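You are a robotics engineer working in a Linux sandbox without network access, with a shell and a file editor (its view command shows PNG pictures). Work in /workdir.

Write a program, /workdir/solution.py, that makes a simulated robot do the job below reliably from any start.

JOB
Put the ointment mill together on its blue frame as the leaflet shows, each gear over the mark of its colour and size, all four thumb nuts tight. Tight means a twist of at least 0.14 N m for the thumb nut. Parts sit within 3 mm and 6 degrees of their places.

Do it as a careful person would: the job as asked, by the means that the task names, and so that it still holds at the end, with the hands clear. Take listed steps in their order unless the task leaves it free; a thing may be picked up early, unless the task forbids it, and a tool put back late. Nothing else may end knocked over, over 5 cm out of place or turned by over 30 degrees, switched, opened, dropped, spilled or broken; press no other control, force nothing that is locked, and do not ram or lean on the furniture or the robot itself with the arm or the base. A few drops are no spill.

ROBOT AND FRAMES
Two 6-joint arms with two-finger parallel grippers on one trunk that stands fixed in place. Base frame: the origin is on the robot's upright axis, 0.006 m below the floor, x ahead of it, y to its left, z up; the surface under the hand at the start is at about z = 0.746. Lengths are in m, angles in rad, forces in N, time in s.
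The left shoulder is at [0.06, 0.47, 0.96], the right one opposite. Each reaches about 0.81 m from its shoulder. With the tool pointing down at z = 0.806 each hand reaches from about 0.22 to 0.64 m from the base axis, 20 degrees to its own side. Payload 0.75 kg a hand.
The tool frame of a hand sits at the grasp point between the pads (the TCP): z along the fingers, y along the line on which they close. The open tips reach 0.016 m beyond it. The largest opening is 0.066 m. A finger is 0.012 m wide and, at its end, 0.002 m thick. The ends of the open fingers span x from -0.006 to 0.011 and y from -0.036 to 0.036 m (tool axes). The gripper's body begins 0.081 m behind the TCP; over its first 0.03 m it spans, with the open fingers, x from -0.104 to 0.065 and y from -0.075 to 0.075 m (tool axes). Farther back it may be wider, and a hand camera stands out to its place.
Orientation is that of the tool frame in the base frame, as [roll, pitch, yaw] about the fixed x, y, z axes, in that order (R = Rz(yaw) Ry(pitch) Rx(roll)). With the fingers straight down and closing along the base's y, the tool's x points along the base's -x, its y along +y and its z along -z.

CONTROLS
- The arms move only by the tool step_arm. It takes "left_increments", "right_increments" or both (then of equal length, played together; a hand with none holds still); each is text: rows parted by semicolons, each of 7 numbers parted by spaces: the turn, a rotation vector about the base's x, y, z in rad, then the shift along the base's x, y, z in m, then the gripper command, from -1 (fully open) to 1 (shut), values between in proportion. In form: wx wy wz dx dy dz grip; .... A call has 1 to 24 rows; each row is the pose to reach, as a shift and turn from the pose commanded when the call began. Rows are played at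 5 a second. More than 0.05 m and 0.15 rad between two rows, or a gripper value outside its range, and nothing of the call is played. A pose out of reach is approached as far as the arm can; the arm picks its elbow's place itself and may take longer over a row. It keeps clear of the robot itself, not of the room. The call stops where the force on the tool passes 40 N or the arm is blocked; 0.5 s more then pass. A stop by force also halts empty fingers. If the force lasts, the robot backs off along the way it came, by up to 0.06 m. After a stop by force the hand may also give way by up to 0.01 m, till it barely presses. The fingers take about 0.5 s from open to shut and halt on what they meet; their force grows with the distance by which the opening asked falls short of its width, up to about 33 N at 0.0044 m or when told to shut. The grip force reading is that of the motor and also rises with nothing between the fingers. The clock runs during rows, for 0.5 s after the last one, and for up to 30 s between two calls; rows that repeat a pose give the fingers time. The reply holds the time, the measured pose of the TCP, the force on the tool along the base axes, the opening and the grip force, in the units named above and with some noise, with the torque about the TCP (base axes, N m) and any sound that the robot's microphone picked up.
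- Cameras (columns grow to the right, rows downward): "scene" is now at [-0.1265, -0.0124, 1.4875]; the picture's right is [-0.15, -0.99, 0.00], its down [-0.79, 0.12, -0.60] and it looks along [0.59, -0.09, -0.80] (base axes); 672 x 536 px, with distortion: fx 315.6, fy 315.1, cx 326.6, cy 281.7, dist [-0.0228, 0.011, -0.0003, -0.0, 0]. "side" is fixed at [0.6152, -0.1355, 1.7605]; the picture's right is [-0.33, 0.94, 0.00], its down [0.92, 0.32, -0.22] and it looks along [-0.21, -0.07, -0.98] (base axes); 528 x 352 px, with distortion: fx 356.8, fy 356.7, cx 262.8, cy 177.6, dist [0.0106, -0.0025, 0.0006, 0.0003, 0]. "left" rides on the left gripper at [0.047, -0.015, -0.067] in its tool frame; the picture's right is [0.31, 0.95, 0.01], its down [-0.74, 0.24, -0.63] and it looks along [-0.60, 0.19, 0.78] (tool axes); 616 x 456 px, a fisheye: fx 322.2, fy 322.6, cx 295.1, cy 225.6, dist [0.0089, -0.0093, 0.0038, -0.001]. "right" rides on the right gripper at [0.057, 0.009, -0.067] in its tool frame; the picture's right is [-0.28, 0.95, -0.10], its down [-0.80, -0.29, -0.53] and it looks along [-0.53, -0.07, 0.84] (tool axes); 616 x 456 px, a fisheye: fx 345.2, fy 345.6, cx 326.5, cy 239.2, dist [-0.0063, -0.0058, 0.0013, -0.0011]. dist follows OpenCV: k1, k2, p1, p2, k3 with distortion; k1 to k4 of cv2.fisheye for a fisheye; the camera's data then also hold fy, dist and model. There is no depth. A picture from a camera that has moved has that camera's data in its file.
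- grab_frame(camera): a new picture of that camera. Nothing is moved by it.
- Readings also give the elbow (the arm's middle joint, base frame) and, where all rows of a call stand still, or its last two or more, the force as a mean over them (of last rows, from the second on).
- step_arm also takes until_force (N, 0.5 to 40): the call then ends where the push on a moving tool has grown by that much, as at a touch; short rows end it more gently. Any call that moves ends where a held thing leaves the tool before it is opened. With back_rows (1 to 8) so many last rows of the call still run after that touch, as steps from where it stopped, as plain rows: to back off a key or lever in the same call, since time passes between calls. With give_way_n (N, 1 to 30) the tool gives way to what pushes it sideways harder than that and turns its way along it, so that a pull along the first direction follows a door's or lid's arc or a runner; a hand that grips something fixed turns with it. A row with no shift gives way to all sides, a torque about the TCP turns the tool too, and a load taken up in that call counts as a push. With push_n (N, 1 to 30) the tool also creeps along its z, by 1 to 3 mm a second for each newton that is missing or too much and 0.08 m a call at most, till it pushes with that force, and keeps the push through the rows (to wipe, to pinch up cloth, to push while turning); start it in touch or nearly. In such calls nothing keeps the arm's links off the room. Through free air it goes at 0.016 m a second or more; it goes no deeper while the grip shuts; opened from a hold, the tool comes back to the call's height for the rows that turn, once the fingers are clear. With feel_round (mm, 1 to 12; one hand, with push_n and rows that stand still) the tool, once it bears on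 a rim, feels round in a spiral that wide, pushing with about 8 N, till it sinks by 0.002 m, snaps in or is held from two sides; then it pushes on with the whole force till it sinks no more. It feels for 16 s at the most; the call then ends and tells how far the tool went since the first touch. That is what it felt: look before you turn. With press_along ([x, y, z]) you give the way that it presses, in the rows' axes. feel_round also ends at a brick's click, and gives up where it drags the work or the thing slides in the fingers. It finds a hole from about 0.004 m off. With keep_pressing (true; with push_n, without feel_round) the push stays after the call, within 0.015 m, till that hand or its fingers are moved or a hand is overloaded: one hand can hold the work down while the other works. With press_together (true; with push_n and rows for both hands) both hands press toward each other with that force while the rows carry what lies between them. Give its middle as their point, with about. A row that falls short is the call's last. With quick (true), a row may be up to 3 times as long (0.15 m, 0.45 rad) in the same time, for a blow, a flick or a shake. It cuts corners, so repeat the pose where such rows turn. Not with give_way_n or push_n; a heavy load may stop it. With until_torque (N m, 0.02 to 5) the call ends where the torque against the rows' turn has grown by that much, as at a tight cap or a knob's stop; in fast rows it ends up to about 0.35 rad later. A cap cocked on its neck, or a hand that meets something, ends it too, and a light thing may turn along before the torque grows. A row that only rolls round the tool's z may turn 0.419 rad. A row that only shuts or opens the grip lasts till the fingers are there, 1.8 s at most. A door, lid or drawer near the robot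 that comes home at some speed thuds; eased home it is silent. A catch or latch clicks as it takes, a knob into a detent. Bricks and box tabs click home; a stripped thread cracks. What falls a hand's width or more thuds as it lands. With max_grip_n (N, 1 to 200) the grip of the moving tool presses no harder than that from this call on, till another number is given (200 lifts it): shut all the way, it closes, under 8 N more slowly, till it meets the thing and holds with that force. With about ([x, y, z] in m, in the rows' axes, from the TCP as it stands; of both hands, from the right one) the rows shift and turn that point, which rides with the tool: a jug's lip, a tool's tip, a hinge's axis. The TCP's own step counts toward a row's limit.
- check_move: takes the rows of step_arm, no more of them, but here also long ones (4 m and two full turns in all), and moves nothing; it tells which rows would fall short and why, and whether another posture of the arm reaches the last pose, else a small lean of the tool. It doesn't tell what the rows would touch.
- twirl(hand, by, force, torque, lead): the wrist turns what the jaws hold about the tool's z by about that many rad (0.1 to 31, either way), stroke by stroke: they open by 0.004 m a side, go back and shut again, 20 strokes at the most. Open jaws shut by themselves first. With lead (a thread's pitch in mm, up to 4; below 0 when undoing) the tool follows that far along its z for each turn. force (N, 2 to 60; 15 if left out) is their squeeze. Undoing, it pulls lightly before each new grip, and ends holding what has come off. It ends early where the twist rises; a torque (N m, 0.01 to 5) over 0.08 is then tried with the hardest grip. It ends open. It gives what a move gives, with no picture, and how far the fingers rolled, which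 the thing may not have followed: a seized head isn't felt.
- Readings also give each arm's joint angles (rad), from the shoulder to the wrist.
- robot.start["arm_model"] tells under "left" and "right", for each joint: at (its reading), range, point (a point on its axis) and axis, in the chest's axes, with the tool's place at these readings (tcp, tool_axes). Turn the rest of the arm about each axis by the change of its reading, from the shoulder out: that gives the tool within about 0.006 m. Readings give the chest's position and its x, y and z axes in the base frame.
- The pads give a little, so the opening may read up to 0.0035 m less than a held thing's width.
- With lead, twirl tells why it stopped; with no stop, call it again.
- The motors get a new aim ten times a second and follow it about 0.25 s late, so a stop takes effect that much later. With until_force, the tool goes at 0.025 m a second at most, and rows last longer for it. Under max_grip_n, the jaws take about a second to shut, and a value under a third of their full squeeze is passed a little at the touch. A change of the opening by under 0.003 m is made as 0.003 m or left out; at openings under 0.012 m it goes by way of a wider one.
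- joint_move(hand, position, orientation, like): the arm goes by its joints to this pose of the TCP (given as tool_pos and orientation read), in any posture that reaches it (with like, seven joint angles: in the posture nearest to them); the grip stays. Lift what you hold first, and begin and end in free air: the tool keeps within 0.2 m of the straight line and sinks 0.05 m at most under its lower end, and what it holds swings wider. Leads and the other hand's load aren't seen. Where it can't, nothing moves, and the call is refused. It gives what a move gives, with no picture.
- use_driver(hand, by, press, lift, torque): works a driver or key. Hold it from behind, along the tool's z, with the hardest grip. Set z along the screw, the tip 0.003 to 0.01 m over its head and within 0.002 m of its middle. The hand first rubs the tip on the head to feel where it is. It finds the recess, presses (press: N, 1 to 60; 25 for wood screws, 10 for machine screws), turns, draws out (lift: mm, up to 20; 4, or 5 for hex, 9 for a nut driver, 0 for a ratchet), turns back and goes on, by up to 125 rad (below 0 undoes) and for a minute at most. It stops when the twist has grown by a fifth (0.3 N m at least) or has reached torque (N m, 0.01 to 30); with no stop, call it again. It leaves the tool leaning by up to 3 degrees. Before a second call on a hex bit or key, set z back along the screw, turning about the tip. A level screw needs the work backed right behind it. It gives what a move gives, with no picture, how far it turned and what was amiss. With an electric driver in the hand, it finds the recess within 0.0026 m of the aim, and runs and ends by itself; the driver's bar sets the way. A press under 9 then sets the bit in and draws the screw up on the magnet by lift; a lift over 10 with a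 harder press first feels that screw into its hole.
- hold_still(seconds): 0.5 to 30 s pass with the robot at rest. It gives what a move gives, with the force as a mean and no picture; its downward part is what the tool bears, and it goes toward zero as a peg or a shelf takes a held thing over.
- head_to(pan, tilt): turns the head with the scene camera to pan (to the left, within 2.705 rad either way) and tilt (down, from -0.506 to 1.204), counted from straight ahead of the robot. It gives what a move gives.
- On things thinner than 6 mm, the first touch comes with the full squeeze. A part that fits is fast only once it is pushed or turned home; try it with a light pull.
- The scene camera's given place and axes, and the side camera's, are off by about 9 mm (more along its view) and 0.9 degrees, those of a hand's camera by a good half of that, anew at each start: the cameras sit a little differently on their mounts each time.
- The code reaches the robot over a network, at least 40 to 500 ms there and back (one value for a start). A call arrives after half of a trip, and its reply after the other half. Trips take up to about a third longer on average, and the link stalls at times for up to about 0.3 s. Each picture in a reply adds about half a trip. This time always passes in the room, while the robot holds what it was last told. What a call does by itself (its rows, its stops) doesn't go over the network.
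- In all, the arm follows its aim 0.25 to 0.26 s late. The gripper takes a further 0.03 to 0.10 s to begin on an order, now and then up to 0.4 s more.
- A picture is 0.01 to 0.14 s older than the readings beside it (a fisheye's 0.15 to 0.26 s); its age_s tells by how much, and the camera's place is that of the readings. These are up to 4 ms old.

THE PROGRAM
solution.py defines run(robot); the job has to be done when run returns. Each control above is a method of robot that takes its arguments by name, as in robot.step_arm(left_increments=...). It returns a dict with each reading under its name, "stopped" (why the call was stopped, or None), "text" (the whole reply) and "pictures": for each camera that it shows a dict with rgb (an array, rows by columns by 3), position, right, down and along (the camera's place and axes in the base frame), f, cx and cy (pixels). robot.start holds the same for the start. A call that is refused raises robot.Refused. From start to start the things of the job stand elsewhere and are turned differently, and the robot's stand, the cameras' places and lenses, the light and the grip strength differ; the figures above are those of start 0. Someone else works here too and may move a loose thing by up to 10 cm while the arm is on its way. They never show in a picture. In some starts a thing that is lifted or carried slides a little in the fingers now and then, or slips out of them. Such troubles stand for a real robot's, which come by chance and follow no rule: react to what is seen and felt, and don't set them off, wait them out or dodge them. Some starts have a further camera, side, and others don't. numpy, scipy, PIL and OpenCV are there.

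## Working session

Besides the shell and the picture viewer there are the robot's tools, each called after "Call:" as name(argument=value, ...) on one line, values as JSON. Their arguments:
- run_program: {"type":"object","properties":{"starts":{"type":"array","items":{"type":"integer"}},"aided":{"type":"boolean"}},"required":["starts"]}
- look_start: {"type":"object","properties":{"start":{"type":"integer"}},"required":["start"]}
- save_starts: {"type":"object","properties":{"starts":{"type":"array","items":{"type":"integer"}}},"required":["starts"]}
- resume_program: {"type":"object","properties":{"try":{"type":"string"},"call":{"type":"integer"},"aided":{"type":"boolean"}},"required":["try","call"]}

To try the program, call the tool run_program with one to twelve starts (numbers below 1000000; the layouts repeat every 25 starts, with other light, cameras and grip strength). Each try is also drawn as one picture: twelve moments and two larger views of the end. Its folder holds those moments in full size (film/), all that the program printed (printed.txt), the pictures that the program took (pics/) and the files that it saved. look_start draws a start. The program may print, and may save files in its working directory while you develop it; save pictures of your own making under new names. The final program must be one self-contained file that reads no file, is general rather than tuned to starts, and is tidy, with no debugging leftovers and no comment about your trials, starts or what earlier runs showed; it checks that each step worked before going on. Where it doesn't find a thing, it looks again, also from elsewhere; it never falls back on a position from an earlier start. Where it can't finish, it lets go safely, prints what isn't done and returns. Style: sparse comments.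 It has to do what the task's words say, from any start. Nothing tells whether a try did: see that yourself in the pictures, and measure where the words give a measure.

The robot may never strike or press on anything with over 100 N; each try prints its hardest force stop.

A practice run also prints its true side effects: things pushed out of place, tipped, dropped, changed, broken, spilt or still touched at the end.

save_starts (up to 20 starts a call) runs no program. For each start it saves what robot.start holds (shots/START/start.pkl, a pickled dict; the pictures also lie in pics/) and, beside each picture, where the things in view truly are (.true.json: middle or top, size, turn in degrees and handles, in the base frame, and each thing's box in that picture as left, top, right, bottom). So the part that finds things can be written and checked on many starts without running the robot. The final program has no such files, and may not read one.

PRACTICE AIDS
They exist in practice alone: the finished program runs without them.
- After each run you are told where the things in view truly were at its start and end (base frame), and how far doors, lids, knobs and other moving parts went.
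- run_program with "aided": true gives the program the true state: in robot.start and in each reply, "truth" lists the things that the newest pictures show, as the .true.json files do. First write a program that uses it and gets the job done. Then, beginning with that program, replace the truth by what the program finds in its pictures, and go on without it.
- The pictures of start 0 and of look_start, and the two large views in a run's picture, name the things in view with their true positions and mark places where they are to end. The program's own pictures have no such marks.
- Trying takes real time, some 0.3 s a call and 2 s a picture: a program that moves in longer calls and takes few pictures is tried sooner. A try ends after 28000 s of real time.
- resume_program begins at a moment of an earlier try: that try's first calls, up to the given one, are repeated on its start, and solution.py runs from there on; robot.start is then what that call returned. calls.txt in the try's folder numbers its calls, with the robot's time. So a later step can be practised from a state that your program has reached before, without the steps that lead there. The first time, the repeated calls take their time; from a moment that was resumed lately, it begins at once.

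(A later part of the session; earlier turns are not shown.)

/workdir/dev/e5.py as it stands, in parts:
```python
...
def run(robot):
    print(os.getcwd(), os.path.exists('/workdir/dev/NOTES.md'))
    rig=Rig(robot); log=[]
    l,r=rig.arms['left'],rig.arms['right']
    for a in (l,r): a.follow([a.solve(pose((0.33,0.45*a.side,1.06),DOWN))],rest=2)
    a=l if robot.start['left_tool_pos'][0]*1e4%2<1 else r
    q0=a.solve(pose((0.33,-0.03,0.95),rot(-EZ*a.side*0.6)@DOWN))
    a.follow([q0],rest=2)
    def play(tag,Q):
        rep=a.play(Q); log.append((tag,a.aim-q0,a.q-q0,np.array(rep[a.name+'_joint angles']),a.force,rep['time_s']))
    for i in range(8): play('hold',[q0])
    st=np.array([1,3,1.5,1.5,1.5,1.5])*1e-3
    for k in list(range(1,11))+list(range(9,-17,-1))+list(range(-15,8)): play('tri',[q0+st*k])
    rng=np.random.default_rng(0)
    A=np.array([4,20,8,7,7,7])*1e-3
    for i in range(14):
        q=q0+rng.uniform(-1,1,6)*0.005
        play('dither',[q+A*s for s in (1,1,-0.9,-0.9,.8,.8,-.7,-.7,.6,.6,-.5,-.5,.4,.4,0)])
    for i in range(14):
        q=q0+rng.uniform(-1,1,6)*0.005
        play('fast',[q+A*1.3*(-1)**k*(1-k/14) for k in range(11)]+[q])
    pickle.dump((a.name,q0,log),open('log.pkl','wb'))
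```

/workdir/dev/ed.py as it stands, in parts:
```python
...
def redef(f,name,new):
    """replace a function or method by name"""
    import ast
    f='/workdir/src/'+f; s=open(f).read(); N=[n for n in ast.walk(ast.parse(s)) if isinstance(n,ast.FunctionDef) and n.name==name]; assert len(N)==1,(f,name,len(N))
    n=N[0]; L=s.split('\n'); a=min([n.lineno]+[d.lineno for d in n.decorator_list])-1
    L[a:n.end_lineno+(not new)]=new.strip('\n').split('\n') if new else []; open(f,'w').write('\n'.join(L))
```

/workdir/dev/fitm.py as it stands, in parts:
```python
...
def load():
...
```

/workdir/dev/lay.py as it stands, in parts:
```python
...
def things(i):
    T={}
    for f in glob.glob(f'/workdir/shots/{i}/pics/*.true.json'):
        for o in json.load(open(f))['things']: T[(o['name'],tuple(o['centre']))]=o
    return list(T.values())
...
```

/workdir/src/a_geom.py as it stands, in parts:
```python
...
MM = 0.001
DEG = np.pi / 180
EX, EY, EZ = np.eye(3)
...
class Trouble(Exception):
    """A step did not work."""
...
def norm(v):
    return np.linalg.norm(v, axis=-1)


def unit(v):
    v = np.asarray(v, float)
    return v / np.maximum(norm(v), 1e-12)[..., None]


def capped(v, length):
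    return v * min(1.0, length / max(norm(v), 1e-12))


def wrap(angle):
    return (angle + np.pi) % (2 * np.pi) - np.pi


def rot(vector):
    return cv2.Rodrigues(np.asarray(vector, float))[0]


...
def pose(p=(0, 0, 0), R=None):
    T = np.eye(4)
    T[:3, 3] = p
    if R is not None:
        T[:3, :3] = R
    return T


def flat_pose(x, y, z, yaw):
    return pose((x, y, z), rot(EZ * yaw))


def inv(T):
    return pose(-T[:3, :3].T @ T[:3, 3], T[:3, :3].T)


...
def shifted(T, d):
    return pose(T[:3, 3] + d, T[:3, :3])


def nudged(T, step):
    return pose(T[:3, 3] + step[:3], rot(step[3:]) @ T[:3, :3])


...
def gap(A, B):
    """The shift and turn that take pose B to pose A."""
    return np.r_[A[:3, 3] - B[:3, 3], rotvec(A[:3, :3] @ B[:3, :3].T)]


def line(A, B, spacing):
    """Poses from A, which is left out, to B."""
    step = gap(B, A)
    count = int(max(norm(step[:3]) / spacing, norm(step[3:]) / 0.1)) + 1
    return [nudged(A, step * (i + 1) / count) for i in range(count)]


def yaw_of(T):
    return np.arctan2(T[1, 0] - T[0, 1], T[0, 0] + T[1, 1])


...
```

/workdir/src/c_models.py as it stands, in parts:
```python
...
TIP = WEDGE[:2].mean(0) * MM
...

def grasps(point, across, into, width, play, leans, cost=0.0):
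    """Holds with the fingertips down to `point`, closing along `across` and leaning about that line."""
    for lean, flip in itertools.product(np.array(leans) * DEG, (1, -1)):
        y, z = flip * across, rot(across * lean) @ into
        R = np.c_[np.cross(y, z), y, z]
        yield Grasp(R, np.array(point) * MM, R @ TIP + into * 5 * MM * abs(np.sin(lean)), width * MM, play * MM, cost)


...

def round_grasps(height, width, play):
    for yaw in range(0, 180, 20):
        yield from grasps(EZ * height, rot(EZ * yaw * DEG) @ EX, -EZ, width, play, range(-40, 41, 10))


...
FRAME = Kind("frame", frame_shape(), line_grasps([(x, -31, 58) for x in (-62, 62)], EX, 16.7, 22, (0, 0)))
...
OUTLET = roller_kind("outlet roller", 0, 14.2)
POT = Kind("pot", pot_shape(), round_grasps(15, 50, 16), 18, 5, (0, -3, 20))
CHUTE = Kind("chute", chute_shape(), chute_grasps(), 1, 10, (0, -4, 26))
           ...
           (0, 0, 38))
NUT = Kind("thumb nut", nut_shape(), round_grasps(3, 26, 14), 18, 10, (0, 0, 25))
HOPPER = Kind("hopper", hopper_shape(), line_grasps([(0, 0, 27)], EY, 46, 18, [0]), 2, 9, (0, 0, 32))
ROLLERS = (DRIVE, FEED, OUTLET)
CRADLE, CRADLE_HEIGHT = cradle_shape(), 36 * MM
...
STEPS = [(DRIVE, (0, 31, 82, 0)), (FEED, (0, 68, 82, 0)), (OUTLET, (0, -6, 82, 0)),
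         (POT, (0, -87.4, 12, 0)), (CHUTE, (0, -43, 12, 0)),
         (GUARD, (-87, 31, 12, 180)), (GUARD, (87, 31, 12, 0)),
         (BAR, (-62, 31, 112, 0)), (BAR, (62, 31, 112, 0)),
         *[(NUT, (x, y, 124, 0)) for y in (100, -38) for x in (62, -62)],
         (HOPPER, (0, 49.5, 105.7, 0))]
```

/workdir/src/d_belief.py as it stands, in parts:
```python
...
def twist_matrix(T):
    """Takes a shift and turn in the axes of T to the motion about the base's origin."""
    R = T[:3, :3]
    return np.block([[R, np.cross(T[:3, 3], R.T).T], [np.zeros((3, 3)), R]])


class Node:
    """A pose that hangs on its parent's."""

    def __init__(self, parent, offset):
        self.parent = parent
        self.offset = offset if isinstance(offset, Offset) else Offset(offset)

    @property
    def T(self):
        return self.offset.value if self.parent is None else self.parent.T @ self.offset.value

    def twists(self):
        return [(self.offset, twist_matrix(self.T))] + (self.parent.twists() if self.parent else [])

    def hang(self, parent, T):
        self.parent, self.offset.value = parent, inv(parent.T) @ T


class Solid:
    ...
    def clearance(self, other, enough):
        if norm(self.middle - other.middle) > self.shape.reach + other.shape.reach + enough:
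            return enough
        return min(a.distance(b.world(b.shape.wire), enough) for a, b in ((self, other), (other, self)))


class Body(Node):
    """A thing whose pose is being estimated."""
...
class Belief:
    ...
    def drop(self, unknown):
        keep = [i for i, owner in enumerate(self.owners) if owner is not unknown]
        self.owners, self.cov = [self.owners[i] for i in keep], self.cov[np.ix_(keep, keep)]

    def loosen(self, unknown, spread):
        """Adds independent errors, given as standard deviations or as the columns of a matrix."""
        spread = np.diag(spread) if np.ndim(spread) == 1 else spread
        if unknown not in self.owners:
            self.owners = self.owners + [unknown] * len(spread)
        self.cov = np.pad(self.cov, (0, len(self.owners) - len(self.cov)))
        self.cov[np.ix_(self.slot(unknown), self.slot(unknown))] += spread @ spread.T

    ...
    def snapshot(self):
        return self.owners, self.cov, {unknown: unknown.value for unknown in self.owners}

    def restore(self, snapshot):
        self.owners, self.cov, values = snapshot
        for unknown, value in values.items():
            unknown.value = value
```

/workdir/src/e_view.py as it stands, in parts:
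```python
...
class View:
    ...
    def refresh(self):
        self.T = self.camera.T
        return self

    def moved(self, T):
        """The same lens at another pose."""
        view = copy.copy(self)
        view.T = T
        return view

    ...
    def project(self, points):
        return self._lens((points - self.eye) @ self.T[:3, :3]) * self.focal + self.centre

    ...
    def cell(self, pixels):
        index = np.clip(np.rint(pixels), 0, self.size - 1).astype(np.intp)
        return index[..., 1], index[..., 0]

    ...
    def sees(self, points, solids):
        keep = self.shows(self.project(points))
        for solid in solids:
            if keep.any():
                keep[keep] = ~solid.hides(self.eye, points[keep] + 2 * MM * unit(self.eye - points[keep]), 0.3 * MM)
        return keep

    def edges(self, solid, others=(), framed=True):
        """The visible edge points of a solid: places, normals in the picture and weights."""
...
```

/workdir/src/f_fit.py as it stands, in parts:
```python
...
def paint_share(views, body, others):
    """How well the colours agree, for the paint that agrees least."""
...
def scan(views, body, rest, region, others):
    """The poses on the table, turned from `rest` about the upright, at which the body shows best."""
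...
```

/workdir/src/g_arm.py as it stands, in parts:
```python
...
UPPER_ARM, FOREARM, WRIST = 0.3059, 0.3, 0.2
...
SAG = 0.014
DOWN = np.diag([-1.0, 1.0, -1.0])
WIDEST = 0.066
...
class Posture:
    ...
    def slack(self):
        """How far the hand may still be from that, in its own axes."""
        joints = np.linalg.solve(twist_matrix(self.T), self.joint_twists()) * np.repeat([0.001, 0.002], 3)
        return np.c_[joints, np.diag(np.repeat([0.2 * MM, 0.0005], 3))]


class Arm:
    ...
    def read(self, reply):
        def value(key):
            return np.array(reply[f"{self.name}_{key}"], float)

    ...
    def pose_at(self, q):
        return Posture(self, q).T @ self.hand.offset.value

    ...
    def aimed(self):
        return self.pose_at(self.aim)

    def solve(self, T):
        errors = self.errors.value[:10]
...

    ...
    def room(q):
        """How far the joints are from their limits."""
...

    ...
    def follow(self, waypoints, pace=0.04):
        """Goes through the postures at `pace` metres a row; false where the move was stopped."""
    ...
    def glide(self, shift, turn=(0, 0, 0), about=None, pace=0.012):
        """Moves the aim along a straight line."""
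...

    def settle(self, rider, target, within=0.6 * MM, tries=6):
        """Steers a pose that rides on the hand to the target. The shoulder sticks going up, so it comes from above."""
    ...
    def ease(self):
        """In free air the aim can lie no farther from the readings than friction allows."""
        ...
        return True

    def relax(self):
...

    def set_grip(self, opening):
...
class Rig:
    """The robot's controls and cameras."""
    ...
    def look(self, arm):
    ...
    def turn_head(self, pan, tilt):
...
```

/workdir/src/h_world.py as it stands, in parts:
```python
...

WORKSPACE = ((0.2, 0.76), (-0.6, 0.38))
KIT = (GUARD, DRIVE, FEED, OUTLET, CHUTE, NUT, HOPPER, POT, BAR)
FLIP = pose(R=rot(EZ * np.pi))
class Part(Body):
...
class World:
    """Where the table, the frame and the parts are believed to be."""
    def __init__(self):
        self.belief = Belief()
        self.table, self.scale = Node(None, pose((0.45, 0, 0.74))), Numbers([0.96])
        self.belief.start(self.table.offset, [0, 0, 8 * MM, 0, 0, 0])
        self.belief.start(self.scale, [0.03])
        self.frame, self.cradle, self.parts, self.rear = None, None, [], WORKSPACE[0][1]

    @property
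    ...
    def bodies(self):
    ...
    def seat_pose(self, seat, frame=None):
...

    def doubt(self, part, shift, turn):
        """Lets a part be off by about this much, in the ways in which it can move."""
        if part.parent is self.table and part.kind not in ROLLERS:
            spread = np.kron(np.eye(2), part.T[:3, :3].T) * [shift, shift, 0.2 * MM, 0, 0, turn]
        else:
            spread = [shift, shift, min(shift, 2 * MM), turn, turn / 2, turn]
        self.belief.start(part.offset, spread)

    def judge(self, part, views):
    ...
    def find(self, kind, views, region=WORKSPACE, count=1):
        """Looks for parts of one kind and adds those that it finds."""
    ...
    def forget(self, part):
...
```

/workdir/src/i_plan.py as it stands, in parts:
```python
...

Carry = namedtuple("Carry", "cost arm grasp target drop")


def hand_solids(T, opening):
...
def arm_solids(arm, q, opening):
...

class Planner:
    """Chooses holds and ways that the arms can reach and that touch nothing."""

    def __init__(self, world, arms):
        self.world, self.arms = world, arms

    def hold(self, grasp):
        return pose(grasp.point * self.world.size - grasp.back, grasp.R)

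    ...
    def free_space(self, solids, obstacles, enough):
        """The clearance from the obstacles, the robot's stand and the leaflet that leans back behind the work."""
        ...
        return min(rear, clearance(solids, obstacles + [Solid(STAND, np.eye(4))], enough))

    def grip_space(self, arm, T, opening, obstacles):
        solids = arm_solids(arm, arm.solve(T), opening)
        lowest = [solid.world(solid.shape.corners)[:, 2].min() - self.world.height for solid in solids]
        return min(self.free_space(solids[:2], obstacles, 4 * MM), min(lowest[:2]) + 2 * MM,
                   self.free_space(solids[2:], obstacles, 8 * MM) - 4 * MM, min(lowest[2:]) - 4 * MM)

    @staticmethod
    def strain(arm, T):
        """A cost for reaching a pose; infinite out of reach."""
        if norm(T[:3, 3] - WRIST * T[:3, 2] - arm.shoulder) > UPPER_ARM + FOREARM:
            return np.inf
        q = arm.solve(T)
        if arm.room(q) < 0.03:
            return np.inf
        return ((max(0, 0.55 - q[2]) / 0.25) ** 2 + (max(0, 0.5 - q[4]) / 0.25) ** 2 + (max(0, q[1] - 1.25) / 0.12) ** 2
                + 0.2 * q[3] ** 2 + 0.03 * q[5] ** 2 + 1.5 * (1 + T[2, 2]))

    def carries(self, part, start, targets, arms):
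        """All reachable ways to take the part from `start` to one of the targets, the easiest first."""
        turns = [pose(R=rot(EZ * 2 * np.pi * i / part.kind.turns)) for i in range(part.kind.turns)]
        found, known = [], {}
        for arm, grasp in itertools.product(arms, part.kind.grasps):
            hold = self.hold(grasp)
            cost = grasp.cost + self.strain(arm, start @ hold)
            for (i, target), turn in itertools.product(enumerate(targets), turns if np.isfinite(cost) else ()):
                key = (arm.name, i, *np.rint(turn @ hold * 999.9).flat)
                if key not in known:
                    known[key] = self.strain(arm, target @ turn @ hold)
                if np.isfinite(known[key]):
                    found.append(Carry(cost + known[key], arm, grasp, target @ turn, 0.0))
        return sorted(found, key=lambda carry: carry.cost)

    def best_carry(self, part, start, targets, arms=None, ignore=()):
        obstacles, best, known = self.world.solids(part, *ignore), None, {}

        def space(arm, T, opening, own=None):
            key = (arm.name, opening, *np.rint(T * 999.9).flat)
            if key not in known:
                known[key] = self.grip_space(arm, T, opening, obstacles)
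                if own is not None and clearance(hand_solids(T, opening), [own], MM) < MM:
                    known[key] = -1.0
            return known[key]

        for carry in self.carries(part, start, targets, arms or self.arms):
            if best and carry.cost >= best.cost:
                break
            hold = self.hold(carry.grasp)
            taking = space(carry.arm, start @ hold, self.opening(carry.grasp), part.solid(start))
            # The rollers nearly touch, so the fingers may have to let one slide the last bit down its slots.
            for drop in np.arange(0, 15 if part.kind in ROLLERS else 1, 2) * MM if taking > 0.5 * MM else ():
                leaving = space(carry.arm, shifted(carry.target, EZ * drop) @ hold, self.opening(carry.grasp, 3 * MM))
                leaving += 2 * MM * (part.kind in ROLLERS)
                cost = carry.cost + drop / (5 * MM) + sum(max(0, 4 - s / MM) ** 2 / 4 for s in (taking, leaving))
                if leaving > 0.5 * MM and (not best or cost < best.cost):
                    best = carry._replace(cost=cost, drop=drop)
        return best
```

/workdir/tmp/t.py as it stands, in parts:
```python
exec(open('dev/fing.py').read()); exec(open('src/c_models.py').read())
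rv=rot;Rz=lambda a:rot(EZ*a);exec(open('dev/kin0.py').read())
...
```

```bash
cd /workdir && python3 - <<'E'
import sys; sys.path.insert(0,'/workdir/dev'); from ed import *
# ---- models: nut is held on the roll axis
sub('c_models.py','''def grasps(point, across, into, width, play, leans, cost=0.0):''','''def grasps(point, across, into, width, play, leans, cost=0.0, tip=TIP):''')
sub('c_models.py','''np.array(point) * MM, R @ TIP + into''','''np.array(point) * MM, R @ tip + into''')
redef('c_models.py','round_grasps','''
def round_grasps(height, width, play, tip):
    for yaw in range(0, 180, 20):
        yield from grasps(EZ * height, rot(EZ * yaw * DEG) @ EX, -EZ, width, play, range(-40, 41, 10), tip=tip)
''')
sub('c_models.py','round_grasps(15, 50, 16)','round_grasps(15, 50, 16, TIP)')
sub('c_models.py','round_grasps(3, 26, 14)','round_grasps(3, 26, 14, TIP * EZ)')
# ---- world
sub('h_world.py','''WORKSPACE = ((0.2, 0.76), (-0.6, 0.38))''','''WORKSPACE = ((0.2, 0.76), (-0.66, 0.46))''')
sub('h_world.py','''        self.frame, self.cradle, self.parts, self.rear = None, None, [], WORKSPACE[0][1]
''','''        self.frame, self.cradle, self.parts = None, None, []
        self.rear, self.sides, self.overview = WORKSPACE[0][1], WORKSPACE[1], None
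''')
redef('h_world.py','loose','''
    @property
    def mill(self):
        return [self.frame] + [part for part in self.parts if part.seat]

    def loose(self, *kinds):
        return [part for part in self.parts if part.kind in kinds and not part.seat]
''')
s=open('src/h_world.py').read().rstrip('\n')+'''

    def bound(self, overview):
        """Notes the stretch of table that the kit takes up, and the cradle under the rollers."""
        middles = np.array([body.solid().middle for body in self.bodies])
        ends = [body.solid().world(body.shape.corners)[:, 0].max() for body in [self.frame] + self.loose(*ROLLERS)]
        self.rear = max(*ends, middles[:, 0].max() + 0.03) + 0.01
        self.sides, self.overview = (middles[:, 1].min(), middles[:, 1].max() + 0.05), overview
        rollers = self.loose(*ROLLERS)
        x, y = np.mean([roller.T[:2, 3] for roller in rollers], 0)
        self.cradle = Body("cradle", CRADLE, None, flat_pose(x, y, self.height, yaw_of(rollers[0].T)), self.scale)
        for roller in rollers:
            roller.hang(self.cradle, roller.T)

    def is_bare(self, solid):
        """Whether the first look around showed nothing but table top under the solid and beside it."""
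        points = solid.world(solid.shape.middle + (solid.shape.half + 0.012) * np.c_[OFFSETS, 0 * OFFSETS[:, 0]][::12])
        points[:, 2] = self.height
        view = self.overview.refresh()
        return view.paints[(PAINTS.index("steel"), *view.cell(view.project(points)))].mean() > 0.9


'''
open('src/h_world.py','w').write(s)
# ---- planner
sub('i_plan.py','''Carry = namedtuple("Carry", "cost arm grasp target drop")
''','''Carry = namedtuple("Carry", "cost arm grasp target drop")
BERTH = 0.02
''')
sub('i_plan.py','''class Planner:''','''def way_out(T):
    """The steepest way up that leads straight out from between the fingers."""
    return unit(EZ - T[2, 1] * T[:3, 1])


def outlook(arm, target, distance, azimuth, slant, roll):
    """The pose of the hand at which its camera has the target just beside the fingertips."""
    R = rot(-EZ * arm.side * azimuth * DEG) @ rot(-EY * slant * DEG)
    eye = target + distance * R[:, 2]
    R = R @ rot(EZ * roll * DEG) @ rot(EY * 18 * DEG) @ DOWN
    return pose(eye - R @ arm.mount.value[:3, 3], R)


def stations(a, b):
    return np.linspace(a, b, int(abs(b - a) @ (0.5, 0.4, 0.2, 0.2, 0.2, 0.1) / 0.025) + 2)


class Planner:''')
redef('i_plan.py','strain','''
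    @staticmethod
    def strain(arm, T):
        """A cost for working at a pose; infinite where it, or the air above it, is out of reach."""
        if norm(T[:3, 3] - WRIST * T[:3, 2] - arm.shoulder) > UPPER_ARM + FOREARM + 0.01:
            return np.inf
        q = arm.solve(T)
        if arm.room(q) < 0.03 or (q[2] < 0.45 and arm.room(arm.solve(shifted(T, EZ * 0.04))) < 0.01):
            return np.inf
        tight = np.maximum(0, [(0.55 - q[2]) / 0.25, (0.5 - q[4]) / 0.25, (q[1] - 1.25) / 0.12])
        return tight @ tight + 0.2 * q[3] ** 2 + 0.03 * q[5] ** 2 + 1.5 * (1 + T[2, 2])
''')
s=open('src/i_plan.py').read().rstrip('\n')+'''

    @staticmethod
    def swept(arm, q):
        solids = arm_solids(arm, q, max(arm.grip, arm.opening))
        return solids + [arm.load.solid(arm.pose_at(q) @ arm.load.offset.value)] if arm.load else solids

    def in_air(self, solids, obstacles):
        lowest = min(solid.world(solid.shape.corners)[:, 2].min() for solid in solids)
        return lowest > self.world.height + BERTH and self.free_space(solids, obstacles, BERTH) >= BERTH

    def route(self, arm, goal):
        """Postures that lead up, over whatever stands between, and down to just above the goal."""
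        obstacles, ends = self.world.solids(arm.load), (arm.hand.T, goal)
        for height in min(T[2, 3] for T in ends) + np.arange(0, 0.3, 0.015):
            rises = [max(0, height - T[2, 3]) for T in ends]
            way = stations(*(arm.solve(shifted(T, EZ * rise)) for T, rise in zip(ends, rises)))
            if all(self.in_air(self.swept(arm, q), obstacles) for q in way):
                break
        tops = [shifted(T, EZ * (rise + SAG)) for T, rise in zip(ends, rises)]
        up = line(arm.aimed, tops[0], 0.025) + tops[:1] if rises[0] else []
        down = tops[1:] + line(tops[1], shifted(goal, EZ * SAG), 0.02) if rises[1] else []
        poses = up + tops[1:] + down
        return [arm.solve(T) for T in poses + poses[-1:]]

    def meets_other(self, arm, route, berth=0.04):
        other = self.swept(arm.other, arm.other.q)
        return any(clearance(self.swept(arm, q), other, berth) < berth
                   for a, b in zip(route, route[1:]) for q in stations(a, b)[1:])

    def outlooks(self, arm, target, distances, slants, rolls=(0,)):
        """Poses in free air and in easy reach from which the hand's camera faces the target."""
        obstacles = self.world.solids()
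        for angles in itertools.product(distances, range(-30, 136, 15), slants, rolls):
            T = outlook(arm, target, *angles)
            q = arm.solve(T)
            if (arm.room(q) > 0.2 and abs(q[3]) < 1.4
                    and self.in_air(arm_solids(arm, arm.solve(shifted(T, -EZ * 0.01)), WIDEST), obstacles)):
                yield T

    def tour(self, arm, target, count):
        """Outlooks on the target from high up, in postures as unlike as can be."""
        poses = [T for T in self.outlooks(arm, target, (0.27, 0.35), (15, 30, 42, 54), (-50, 0, 50))
                 if T[2, 3] > self.world.height + 0.185 and T[0, 3] < max(target[0], 0.35)]
        if not poses:
            return []
        postures = np.array([arm.solve(T) for T in poses])
        chosen = [np.argmin(norm(postures - np.median(postures, 0)))]
        while len(chosen) < min(count, len(poses)):
            chosen.append(np.argmax(norm(postures[:, None] - postures[chosen]).min(1)))
        for i in range(1, len(chosen)):
            chosen[i:] = sorted(chosen[i:], key=lambda k: norm(postures[k] - postures[chosen[i - 1]]))
        return [poses[i] for i in chosen]

    def vantage(self, arm, part, poses):
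        """Where this hand best watches a part that the other hand takes through these poses."""
        fixed = self.world.solids(part) + [body.solid() for body in arm.other.bodies()]
        subjects = [part.solid(T) for T in poses]
        target, options = np.mean([solid.middle for solid in subjects], 0), []
        for T in self.outlooks(arm, target, (0.17, 0.21, 0.26, 0.32), (35, 50, 65), (-40, 0, 40)):
            view = arm.view.moved(T @ arm.mount.value)
            apart = norm(np.cross(unit(target - view.eye), unit(target - (arm.other.hand.T @ arm.other.mount.value)[:3, 3])))
            options.append(((0.5 + apart) / np.sqrt(norm(target - view.eye)) - 0.1 * norm(arm.solve(T) - arm.q), T, view))
        best, best_pose = 0.0, None
        for worth, T, view in sorted(options, key=lambda option: -option[0]):
            if worth > best and not self.meets_other(arm, [arm.solve(T)] * 2, 0.06):
                hiding = fixed + hand_solids(T, WIDEST)[:2]
                worth *= np.mean([view.sees(view.edges(s, framed=False)[0][::3], hiding).mean() for s in subjects]) ** 0.7
                if worth > best:
                    best, best_pose = worth, T
        return best_pose

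    def ferry(self, part, keep_out):
        """A carry that sets the part down on free table, clear of the solids in `keep_out`."""
        obstacles, spots = self.world.solids(part) + keep_out, []
        for x, y in itertools.product(np.arange(0.22, 0.5, 0.02), np.arange(*self.world.sides, 0.02)):
            solid = part.solid(pose((x, y, part.T[2, 3]), part.T[:3, :3]))
            if self.world.is_bare(solid) and self.free_space([solid], obstacles, 0.028) >= 0.028:
                spots.append((norm(solid.middle - part.solid().middle) - 3 * solid.clearance(keep_out[-1], 0.07), solid.T))
        for _, T in sorted(spots, key=lambda spot: spot[0])[:40:2]:
            carry = self.best_carry(part, part.T, [T])
            if carry:
                return carry
        raise Trouble(f"there is no room to put the {part.name} aside")

    def work_strain(self, frame):
        """How hard the four nuts are to turn with the frame at this pose."""
        studs = [self.world.seat_pose(seat, frame)[:3, 3] + EZ * 0.02 for kind, seat in STEPS if kind is NUT]
        return sum(min(self.strain(arm, pose(stud, DOWN)) for arm in self.arms) for stud in studs)

    def blockers(self, shapes, bodies):
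        """The bodies that are in the way of something that slides through these solids."""
        return [body for body in bodies if clearance([body.solid()], shapes[1:], 0.02)
                < min(0.02, body.solid().clearance(shapes[0], 0.025) - 3 * MM)]

    def frame_track(self):
        """Poses through which to slide the frame to where both hands can work on it, and what is in the way."""
        frame, options = self.world.frame, []
        for x, y, yaw in itertools.product((0.31, 0.33, 0.35), np.arange(-0.13, 0.06, 0.02), (-100, -90, -80)):
            spot = flat_pose(x, y, frame.T[2, 3], yaw * DEG)
            cost = self.work_strain(spot) + ((y + 0.02) / 0.05) ** 2 + (x - 0.31) / 0.025 + abs(yaw + 90) / 15
            if np.isfinite(cost) and self.free_space([frame.solid(spot)], [], 0.015) >= 0.015:
                for share in (0.5, 0.1):
                    bend = nudged(frame.T, gap(spot, frame.T) * (0.5, share, 0, 0, 0, share))
                    options.append((cost + 0.5 - share, line(frame.T, bend, 0.03) + line(bend, spot, 0.03)))
        best = (np.inf, None, None)
        for cost, track in sorted(options, key=lambda option: option[0]):
            if cost < best[0]:
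                blockers = self.blockers([frame.solid(T) for T in [frame.T] + track], self.world.loose(*KIT))
                cost += sum(1.5 if part.kind in (NUT, POT) else 50 if part.kind in ROLLERS else 3 for part in blockers)
                best = min(best, (cost, track, blockers), key=lambda option: option[0])
        return best[1:]


'''
open('src/i_plan.py','w').write(s)
E
cat > src/j_work.py <<'E'
# ---------------------------------------------------------------- moving about and looking

class Worker:
    """Moves the arms through free air and keeps the belief up to date."""

    def __init__(self, robot):
        self.world = World()
        self.belief = self.world.belief
        self.rig = Rig(robot, self.belief)
        self.arms = self.rig.arms
        self.plan = Planner(self.world, self.arms)

    def travel(self, arm, goal):
        for _ in range(3):
            route = self.plan.route(arm, goal)
            if goal is not arm.parking and self.plan.meets_other(arm, [arm.q] + route):
                self.park(arm.other)
            if not arm.follow(route, 0.028 if arm.load else 0.042):
                raise Trouble(f"the {arm.name} arm was stopped on its way")
            if arm.ease():
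                return
        raise Trouble(f"the {arm.name} arm falls short")

    def park(self, arm):
        if norm(gap(arm.parking, arm.hand.T)[:3]) > 0.04:
            self.travel(arm, arm.parking)

    def look_from(self, arm, T):
        arm.grip = WIDEST
        self.travel(arm, T)
        return self.rig.look(arm)

    def look_over(self, x, y, count=1):
        """Views of a place on the table by the hand on that side."""
        arm = self.arms[int(y < 0)]
        return [self.look_from(arm, T) for T in self.plan.tour(arm, np.array([x, y, self.world.height]), count)]

    def spot_frame(self):
        """Finds the frame roughly with the head's camera."""
        world = self.world
        for pan, tilt in ((-0.1, 0.93), (0.25, 0.8), (-0.45, 0.8), (0.0, 1.1)):
            self.rig.turn_head(pan, tilt)
            view, rest = self.rig.overview(), pose(EZ * world.height)
            for _, T in scan([view], Part(FRAME, world, rest), rest, ((0.34, 0.76), (-0.36, 0.2)), [])[:3]:
                frame = Part(FRAME, world, T)
                if paint_share([view], frame, []) > 0.5:
                    world.frame = frame
                    world.doubt(frame, 0.017, 3 * DEG)
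                    return view
        raise Trouble("the frame is not to be seen")

    def calibrate(self, views, overview):
        """Learns the cameras' mounts from the fingers, and the arms' errors from the frame."""
        world, belief = self.world, self.belief
        for arm in self.arms:
            fit(belief, [(v, finger) for v in views if v.camera.offset is arm.mount for finger in v.blockers[:2]])
            belief.loosen(arm.mount, [0.3 * MM] * 3 + [0] * 3)
        for view in views:
            belief.start(view.camera.parent.offset, view.camera.parent.parent.slack())
        prior, good = belief.cov, []
        for view in views * 2:
            if view not in good and world.track(world.frame, [view]):
                good.append(view)
        if any(sum(view.camera.offset is arm.mount for view in good) < 3 for arm in self.arms):
            raise Trouble("the hands' cameras don't show the frame clearly")
        belief.cov = prior
        fit(belief, [(view, world.frame) for view in good], search=False)
        for settled in (world.scale, world.table.offset, *(arm.mount for arm in self.arms)):
            belief.fix(settled)
        belief.start(overview.camera.offset, [8 * MM, 8 * MM, 12 * MM] + [0.9 * DEG] * 3)
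        fit(belief, [(overview, world.frame)])

    def survey(self):
        world = self.world
        for arm in self.arms:
            self.park(arm)
        overview, near, wide = self.spot_frame(), [], []
        middle = world.frame.T[:3, 3]
        for arm in self.arms:
            near += [self.look_from(arm, T) for T in self.plan.tour(arm, middle + EZ * 0.04, 6)]
            for ahead, aside, slant in ((0.05, 0.27, 30), (-0.16, 0.22, 20)):
                target = middle + (ahead, aside * arm.side - 0.02, 0)
                wide.append(self.look_from(arm, outlook(arm, target, 0.38, 17, slant, 0)))
            self.park(arm)
        self.calibrate(near + wide, overview)
        for kind in KIT:
            world.find(kind, [overview] + wide + near[::2], count=self.missing(kind))
        for view in near + wide:
            self.belief.drop(view.camera.parent.offset)
        self.search_table()
        world.bound(overview)

    def missing(self, kind):
        return sum(k is kind for k, _ in STEPS) - sum(part.kind is kind for part in self.world.parts)

    def search_table(self, around=None):
        """Looks the table over, place by place, until no part is missing."""
        places = [np.array(place) for place in itertools.product((0.34, 0.58), (0.24, 0.02, -0.2, -0.42))]
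        if around is not None:
            places = [around] + sorted(places, key=lambda place: norm(place - around))
        for x, y in places:
            kinds = [kind for kind in KIT if self.missing(kind)]
            views = self.look_over(x, y, 3) if kinds else []
            for kind in kinds:
                self.world.find(kind, views, ((x - 0.14, x + 0.14), (y - 0.14, y + 0.14)), self.missing(kind))
        for kind in filter(self.missing, KIT):
            raise Trouble(f"a {kind.name} is not to be found")

    def follow_mill(self, views):
        """Fits the frame and what sits on it to new views."""
        world, before = self.world, self.belief.snapshot()
        for shift, turn in ((0.5 * MM, 0.2 * DEG), (6 * MM, 3 * DEG)):
            world.doubt(world.frame, shift, turn, afresh=False)
            if fit(self.belief, [(view, body) for view in views for body in world.mill], world.bodies)[0] > 0.5:
                return True
            self.belief.restore(before)
        return False

    def follow_load(self, arm, views):
        """Fits the part in the hand, which may have slid in the fingers."""
        part = arm.load
        for slide, swivel in ((2 * MM, 3 * DEG), (6 * MM, 12 * DEG)):
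            about_tips = np.linalg.solve(twist_matrix(part.offset.value), twist_matrix(pose(TIP * 0.6)))
            self.belief.start(part.offset, about_tips * [slide, 0.5 * MM, slide, swivel / 2, swivel, swivel / 3])
            if self.world.track(part, views, 0.55 if slide < 3 * MM else 0.4):
                return True
        return False

    def station(self, helper, part, poses):
        """Brings the free hand to where it can watch; gives the arms whose cameras are then of use."""
        T = self.plan.vantage(helper, part, poses)
        if T is None or self.plan.meets_other(helper, [helper.q] + self.plan.route(helper, T)):
            self.park(helper)
        if T is None or self.plan.meets_other(helper, [helper.q] + self.plan.route(helper, T)):
            return [helper.other]
        self.travel(helper, T)
        return [helper.other, helper]


E
cat > src/k_hand.py <<'E'
# ---------------------------------------------------------------- taking hold and letting go

class Lost(Trouble):
    """A part is not where it was thought to be."""

    def __init__(self, part):
        super().__init__(f"the {part.name} is not where it was")
        self.part = part


class Handler(Worker):
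    """Picks, places and slides things."""

    def sight(self, arm, part, shift, turn):
        """Fits a part that lies before the hand."""
        self.world.doubt(part, shift, turn)
        twins = [part.T, part.T @ FLIP][:1 + (part.shape.folds == 2 > part.kind.turns)]
        if not self.world.track(part, [self.rig.look(arm)], 0.45, twins):
            raise Lost(part)
        if part.T[:3, 0] @ twins[0][:3, 0] < 0:
            raise Trouble(f"the {part.name} lies the other way round")

    def reach_for(self, part, carry):
        """Brings the open fingers to either side of the part."""
        arm, hold, opening = carry.arm, self.plan.hold(carry.grasp), self.plan.opening(carry.grasp)
        out = way_out(part.T @ hold)
        arm.grip = min(WIDEST, opening + 0.02)
        self.travel(arm, shifted(part.T @ hold, out * 0.05))
        self.sight(arm, part, 4 * MM, 2 * DEG)
        arm.grip = opening
        arm.settle(arm.hand, shifted(part.T @ hold, out * 0.027), 1.2 * MM)
        self.sight(arm, part, 1.5 * MM, 1 * DEG)
        arm.settle(arm.hand, shifted(part.T @ hold, out * 0.022), 0.8 * MM)
        arm.settle(arm.hand, shifted(part.T @ hold, out * 0.008), 1.0 * MM, 2)
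        arm.settle(arm.hand, part.T @ hold, 0.7 * MM, 4)
        if norm(gap(part.T @ hold, arm.hand.T)[:3]) > 4 * MM:
            self.back_off(arm)
            raise Trouble(f"the fingers don't get round the {part.name}")

    def grip(self, part, carry):
        self.reach_for(part, carry)
        carry.arm.set_grip(0.0)
        self.check_grip(part, carry)

    def check_grip(self, part, carry):
        if not -8 * MM < carry.arm.opening - carry.grasp.width * self.world.size < 5 * MM:
            raise Lost(part)

    def back_off(self, arm, distance=0.04):
        arm.glide(way_out(arm.hand.T) * distance + EZ * (SAG - (arm.aimed - arm.hand.T)[2, 3]), pace=0.01)

    def pick(self, part, carry):
        arm = carry.arm
        self.grip(part, carry)
        hold = self.plan.hold(carry.grasp)
        off = gap(inv(hold) @ inv(part.T) @ arm.hand.T, np.eye(4)) * [1, 0, 1, 0, 1, 0]
        part.hang(arm.hand, arm.hand.T @ inv(hold @ nudged(np.eye(4), off)))
        arm.load, part.seat = part, None
        arm.glide(EZ * (0.03 + SAG), pace=0.008)
        self.check_grip(part, carry)
        if not self.follow_load(arm, [self.rig.look(arm)]):
            raise Lost(part)

    def watch(self, part, carry, eyes):
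        self.check_grip(part, carry)
        views = [self.rig.look(arm) for arm in eyes]
        self.follow_mill(views)
        if not self.follow_load(carry.arm, views):
            raise Lost(part)

    def sink(self, arm, part, target, floor):
        """Lowers the part, kept over the target, till it is down to `floor` or rests; gives the height left."""
        lead, trail = gap(arm.aimed, arm.hand.T), []
        for _ in range(25):
            error = gap(target, part.T)
            trail.append((arm.aimed[2, 3], -error[2]))
            began = trail[0][1] + error[2] > 2 * MM
            pushed = next(aim for aim, height in trail if height + error[2] < 1.5 * MM) - trail[-1][0]
            if -error[2] < floor or pushed > (6.5 * MM if began else 6.5 * MM + SAG):
                break
            wound = gap(arm.aimed, arm.hand.T) - lead
            shift = capped(wound[:2] + 0.6 * error[:2], 3.5 * MM) - wound[:2]
            turn = capped(wound[3:] + 0.4 * error[3:], 0.03) - wound[3:]
            if not arm.glide(np.r_[shift, -3.5 * MM], turn, part.T[:3, 3]):
                break
        return part.T[2, 3] - target[2, 3]

    def jiggle(self, arm, radius):
        start = arm.aimed
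        arm.follow([arm.solve(nudged(start, radius * np.array([np.cos(a), np.sin(a), 0, 0, 0, 8 * np.sin(1.5 * a)])))
                    for a in np.arange(16) * np.pi / 4] + [arm.aim])

    def insert(self, part, carry, place, eyes):
        """Takes the held part from above its place down into it."""
        arm, entry = carry.arm, part.kind.entry * self.world.size
        floor = carry.drop + MM if carry.drop else -3 * MM
        for _ in range(4):
            arm.settle(part, shifted(place.T, EZ * (entry + 7 * MM)), 1.0 * MM)
            self.watch(part, carry, eyes)
            arm.settle(part, shifted(place.T, EZ * (entry + 3.5 * MM)), 0.45 * MM)
            height = self.sink(arm, part, place.T, floor)
            for radius in (2.5 * MM, 4 * MM):
                if height > carry.drop + 2.5 * MM:
                    self.jiggle(arm, radius)
                    if part.T[2, 3] - place.T[2, 3] < height - 1.5 * MM:
                        height = self.sink(arm, part, place.T, floor)
            self.watch(part, carry, eyes)
            if self.misfit(part, shifted(place.T, EZ * min(carry.drop, max(height, 0)))) < 1:
                return
            arm.glide(EZ * (entry - height + 0.016 + SAG), pace=0.006)
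        raise Trouble(f"the {part.name} doesn't go home")

    @staticmethod
    def misfit(part, target):
        """How far a part is from a pose, as a share of what may be allowed."""
        error = gap(part.T, target)
        error[5] = wrap(error[5] * part.kind.turns) / part.kind.turns * (part.kind.turns < 3)
        return max(norm(error[:3]) / (2.7 * MM), norm(error[3:]) / (4 * DEG))

    def release(self, part, carry, parent, T):
        arm, obstacles = carry.arm, self.world.solids(part)
        plays = [play for play in np.arange(3 * MM, carry.grasp.play, MM)
                 if self.plan.grip_space(arm, arm.hand.T, self.plan.opening(carry.grasp, play), obstacles) > MM]
        arm.set_grip(self.plan.opening(carry.grasp, max(plays, default=3 * MM)))
        part.hang(parent, T)
        arm.load = None
        self.back_off(arm)

    def set_down(self, part, carry):
        """Puts the held part on the table."""
        arm = carry.arm
        self.travel(arm, shifted(carry.target, EZ * 0.02) @ inv(part.offset.value))
        self.check_grip(part, carry)
        arm.settle(part, shifted(carry.target, EZ * 6 * MM), 2 * MM, 3)
        self.sink(arm, part, carry.target, -MM)
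        self.release(part, carry, self.world.table, flat_pose(*part.T[:2, 3], carry.target[2, 3], yaw_of(part.T)))
        self.sight(arm, part, 3 * MM, 2 * DEG)

    def fit_in(self, part, carry, seat):
        """Puts the held part into its place on the frame."""
        arm, frame = carry.arm, self.world.frame
        place = Node(frame, inv(frame.T) @ self.world.nearest_pose(part.kind, seat, carry.target))
        gate = place.T @ pose(part.kind.gate)
        self.travel(arm, gate @ inv(part.offset.value))
        self.check_grip(part, carry)
        eyes = self.station(arm.other, part, [gate, place.T])
        self.watch(part, carry, eyes)
        self.insert(part, carry, place, eyes)
        self.release(part, carry, frame, place.T)
        self.world.doubt(part, 1.5 * MM, 1.5 * DEG)
        views = [self.rig.look(eye) for eye in eyes]
        self.follow_mill(views)
        if not self.world.track(part, views, 0.45):
            raise Lost(part)
        if self.misfit(part, place.T) > 1:
            raise Trouble(f"the {part.name} doesn't sit right")
        part.seat = seat

    def slide(self, body, handle, carry, track, bear):
        """Slides a body over the table by a hold on `handle`, with the aim raised by `bear`."""
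        arm = carry.arm
        self.park(arm.other)
        self.grip(handle, carry)
        hold, height = inv(body.T) @ arm.hand.T, arm.hand.T[2, 3] + bear
        for T in track + track[-1:] * 5:
            error = gap(T @ hold, arm.hand.T)
            if T is track[-1] and norm(error[:2]) < 4 * MM and abs(error[5]) < 2 * DEG:
                break
            lead = gap(arm.aimed, arm.hand.T)
            shift = capped(lead[:2] + capped(error[:2], 0.035), 0.065) - lead[:2]
            turn = np.clip(lead[5] + error[5], -0.25, 0.25) - lead[5]
            arm.glide(np.r_[shift, height - arm.aimed[2, 3]], EZ * turn, pace=6 * MM)
        arm.relax()
        T = arm.hand.T @ inv(hold)
        body.offset.value = body.offset.value @ inv(body.T) @ flat_pose(*T[:2, 3], body.T[2, 3], yaw_of(T))
        arm.set_grip(self.plan.opening(carry.grasp))
        self.back_off(arm)


E
cat > src/l_job.py <<'E'
# ---------------------------------------------------------------- the job

class Assembly(Handler):
    """The steps of the leaflet."""

    def persist(self, step, *arguments, tries=4):
        for left in reversed(range(tries)):
            try:
                return step(*arguments)
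            except Trouble as trouble:
                self.recover(trouble)
                if not left:
                    raise

    def recover(self, trouble):
        for arm in self.arms:
            if arm.load:
                raise trouble
            if arm.grip == 0:
                arm.set_grip(min(WIDEST, arm.opening + 0.012))
                self.back_off(arm)
        if isinstance(trouble, Lost):
            self.world.forget(trouble.part)
            self.search_table(trouble.part.T[:2, 3])

    def put_aside(self, part, keep_out):
        carry = self.plan.ferry(part, keep_out)
        self.pick(part, carry)
        self.set_down(part, carry)

    def bring_frame(self):
        """Slides the frame into easy reach, after clearing its way."""
        frame = self.world.frame
        track, blockers = self.plan.frame_track()
        for part in blockers:
            self.put_aside(part, [frame.solid(T) for T in track])
        carry = self.plan.best_carry(frame, frame.T, track[-1:])
        if not carry:
            raise Trouble("the frame is out of reach")
        self.slide(frame, frame, carry, track, SAG + 3 * MM)
        self.world.doubt(frame, 5 * MM, 3 * DEG)
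        views = []
        for arm in (carry.arm, carry.arm.other):
            for T in self.plan.tour(arm, frame.T[:3, 3] + EZ * 0.04, 2):
                views.append(self.follow_mill([self.look_from(arm, T)]))
        if not any(views):
            raise Lost(frame)

    def install(self, kind, seat):
        options = [(self.plan.best_carry(part, part.T, [self.world.seat_pose(seat)]), part) for part in self.world.loose(kind)]
        options = [option for option in options if option[0]]
        if not options:
            raise Trouble(f"no {kind.name} is in reach")
        carry, part = min(options, key=lambda option: option[0].cost)
        self.pick(part, carry)
        self.fit_in(part, carry, seat)


E
python3 - <<'E'
import sys; sys.path.insert(0,'/workdir/dev'); from ed import *
sub('d_belief.py','''    def loosen(self, unknown, spread):''','''    def fix(self, unknown):
        """Takes an unknown's value as certain."""
        slot = self.slot(unknown)
        self.cov = self.cov - self.cov[:, slot] @ np.linalg.pinv(self.cov[np.ix_(slot, slot)], 1e-9) @ self.cov[slot]
        self.drop(unknown)

    def loosen(self, unknown, spread):''')
sub('h_world.py','def doubt(self, part, shift, turn):','def doubt(self, part, shift, turn, afresh=True):')
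sub('h_world.py','''        self.belief.start(part.offset, spread)
''','''        if afresh:
            self.belief.drop(part.offset)
        self.belief.loosen(part.offset, spread)
''')
sub('h_world.py','''    def doubt(self''','''    def nearest_pose(self, kind, seat, T):
        """Of the attitudes in which a part fits its seat, the one most like T."""
        seated, arc = self.seat_pose(seat), 2 * np.pi / kind.turns
        return seated @ flat_pose(0, 0, 0, np.round(wrap(yaw_of(T) - yaw_of(seated)) / arc) * arc)

    def doubt(self''')
E
```

```text
(no output)
```

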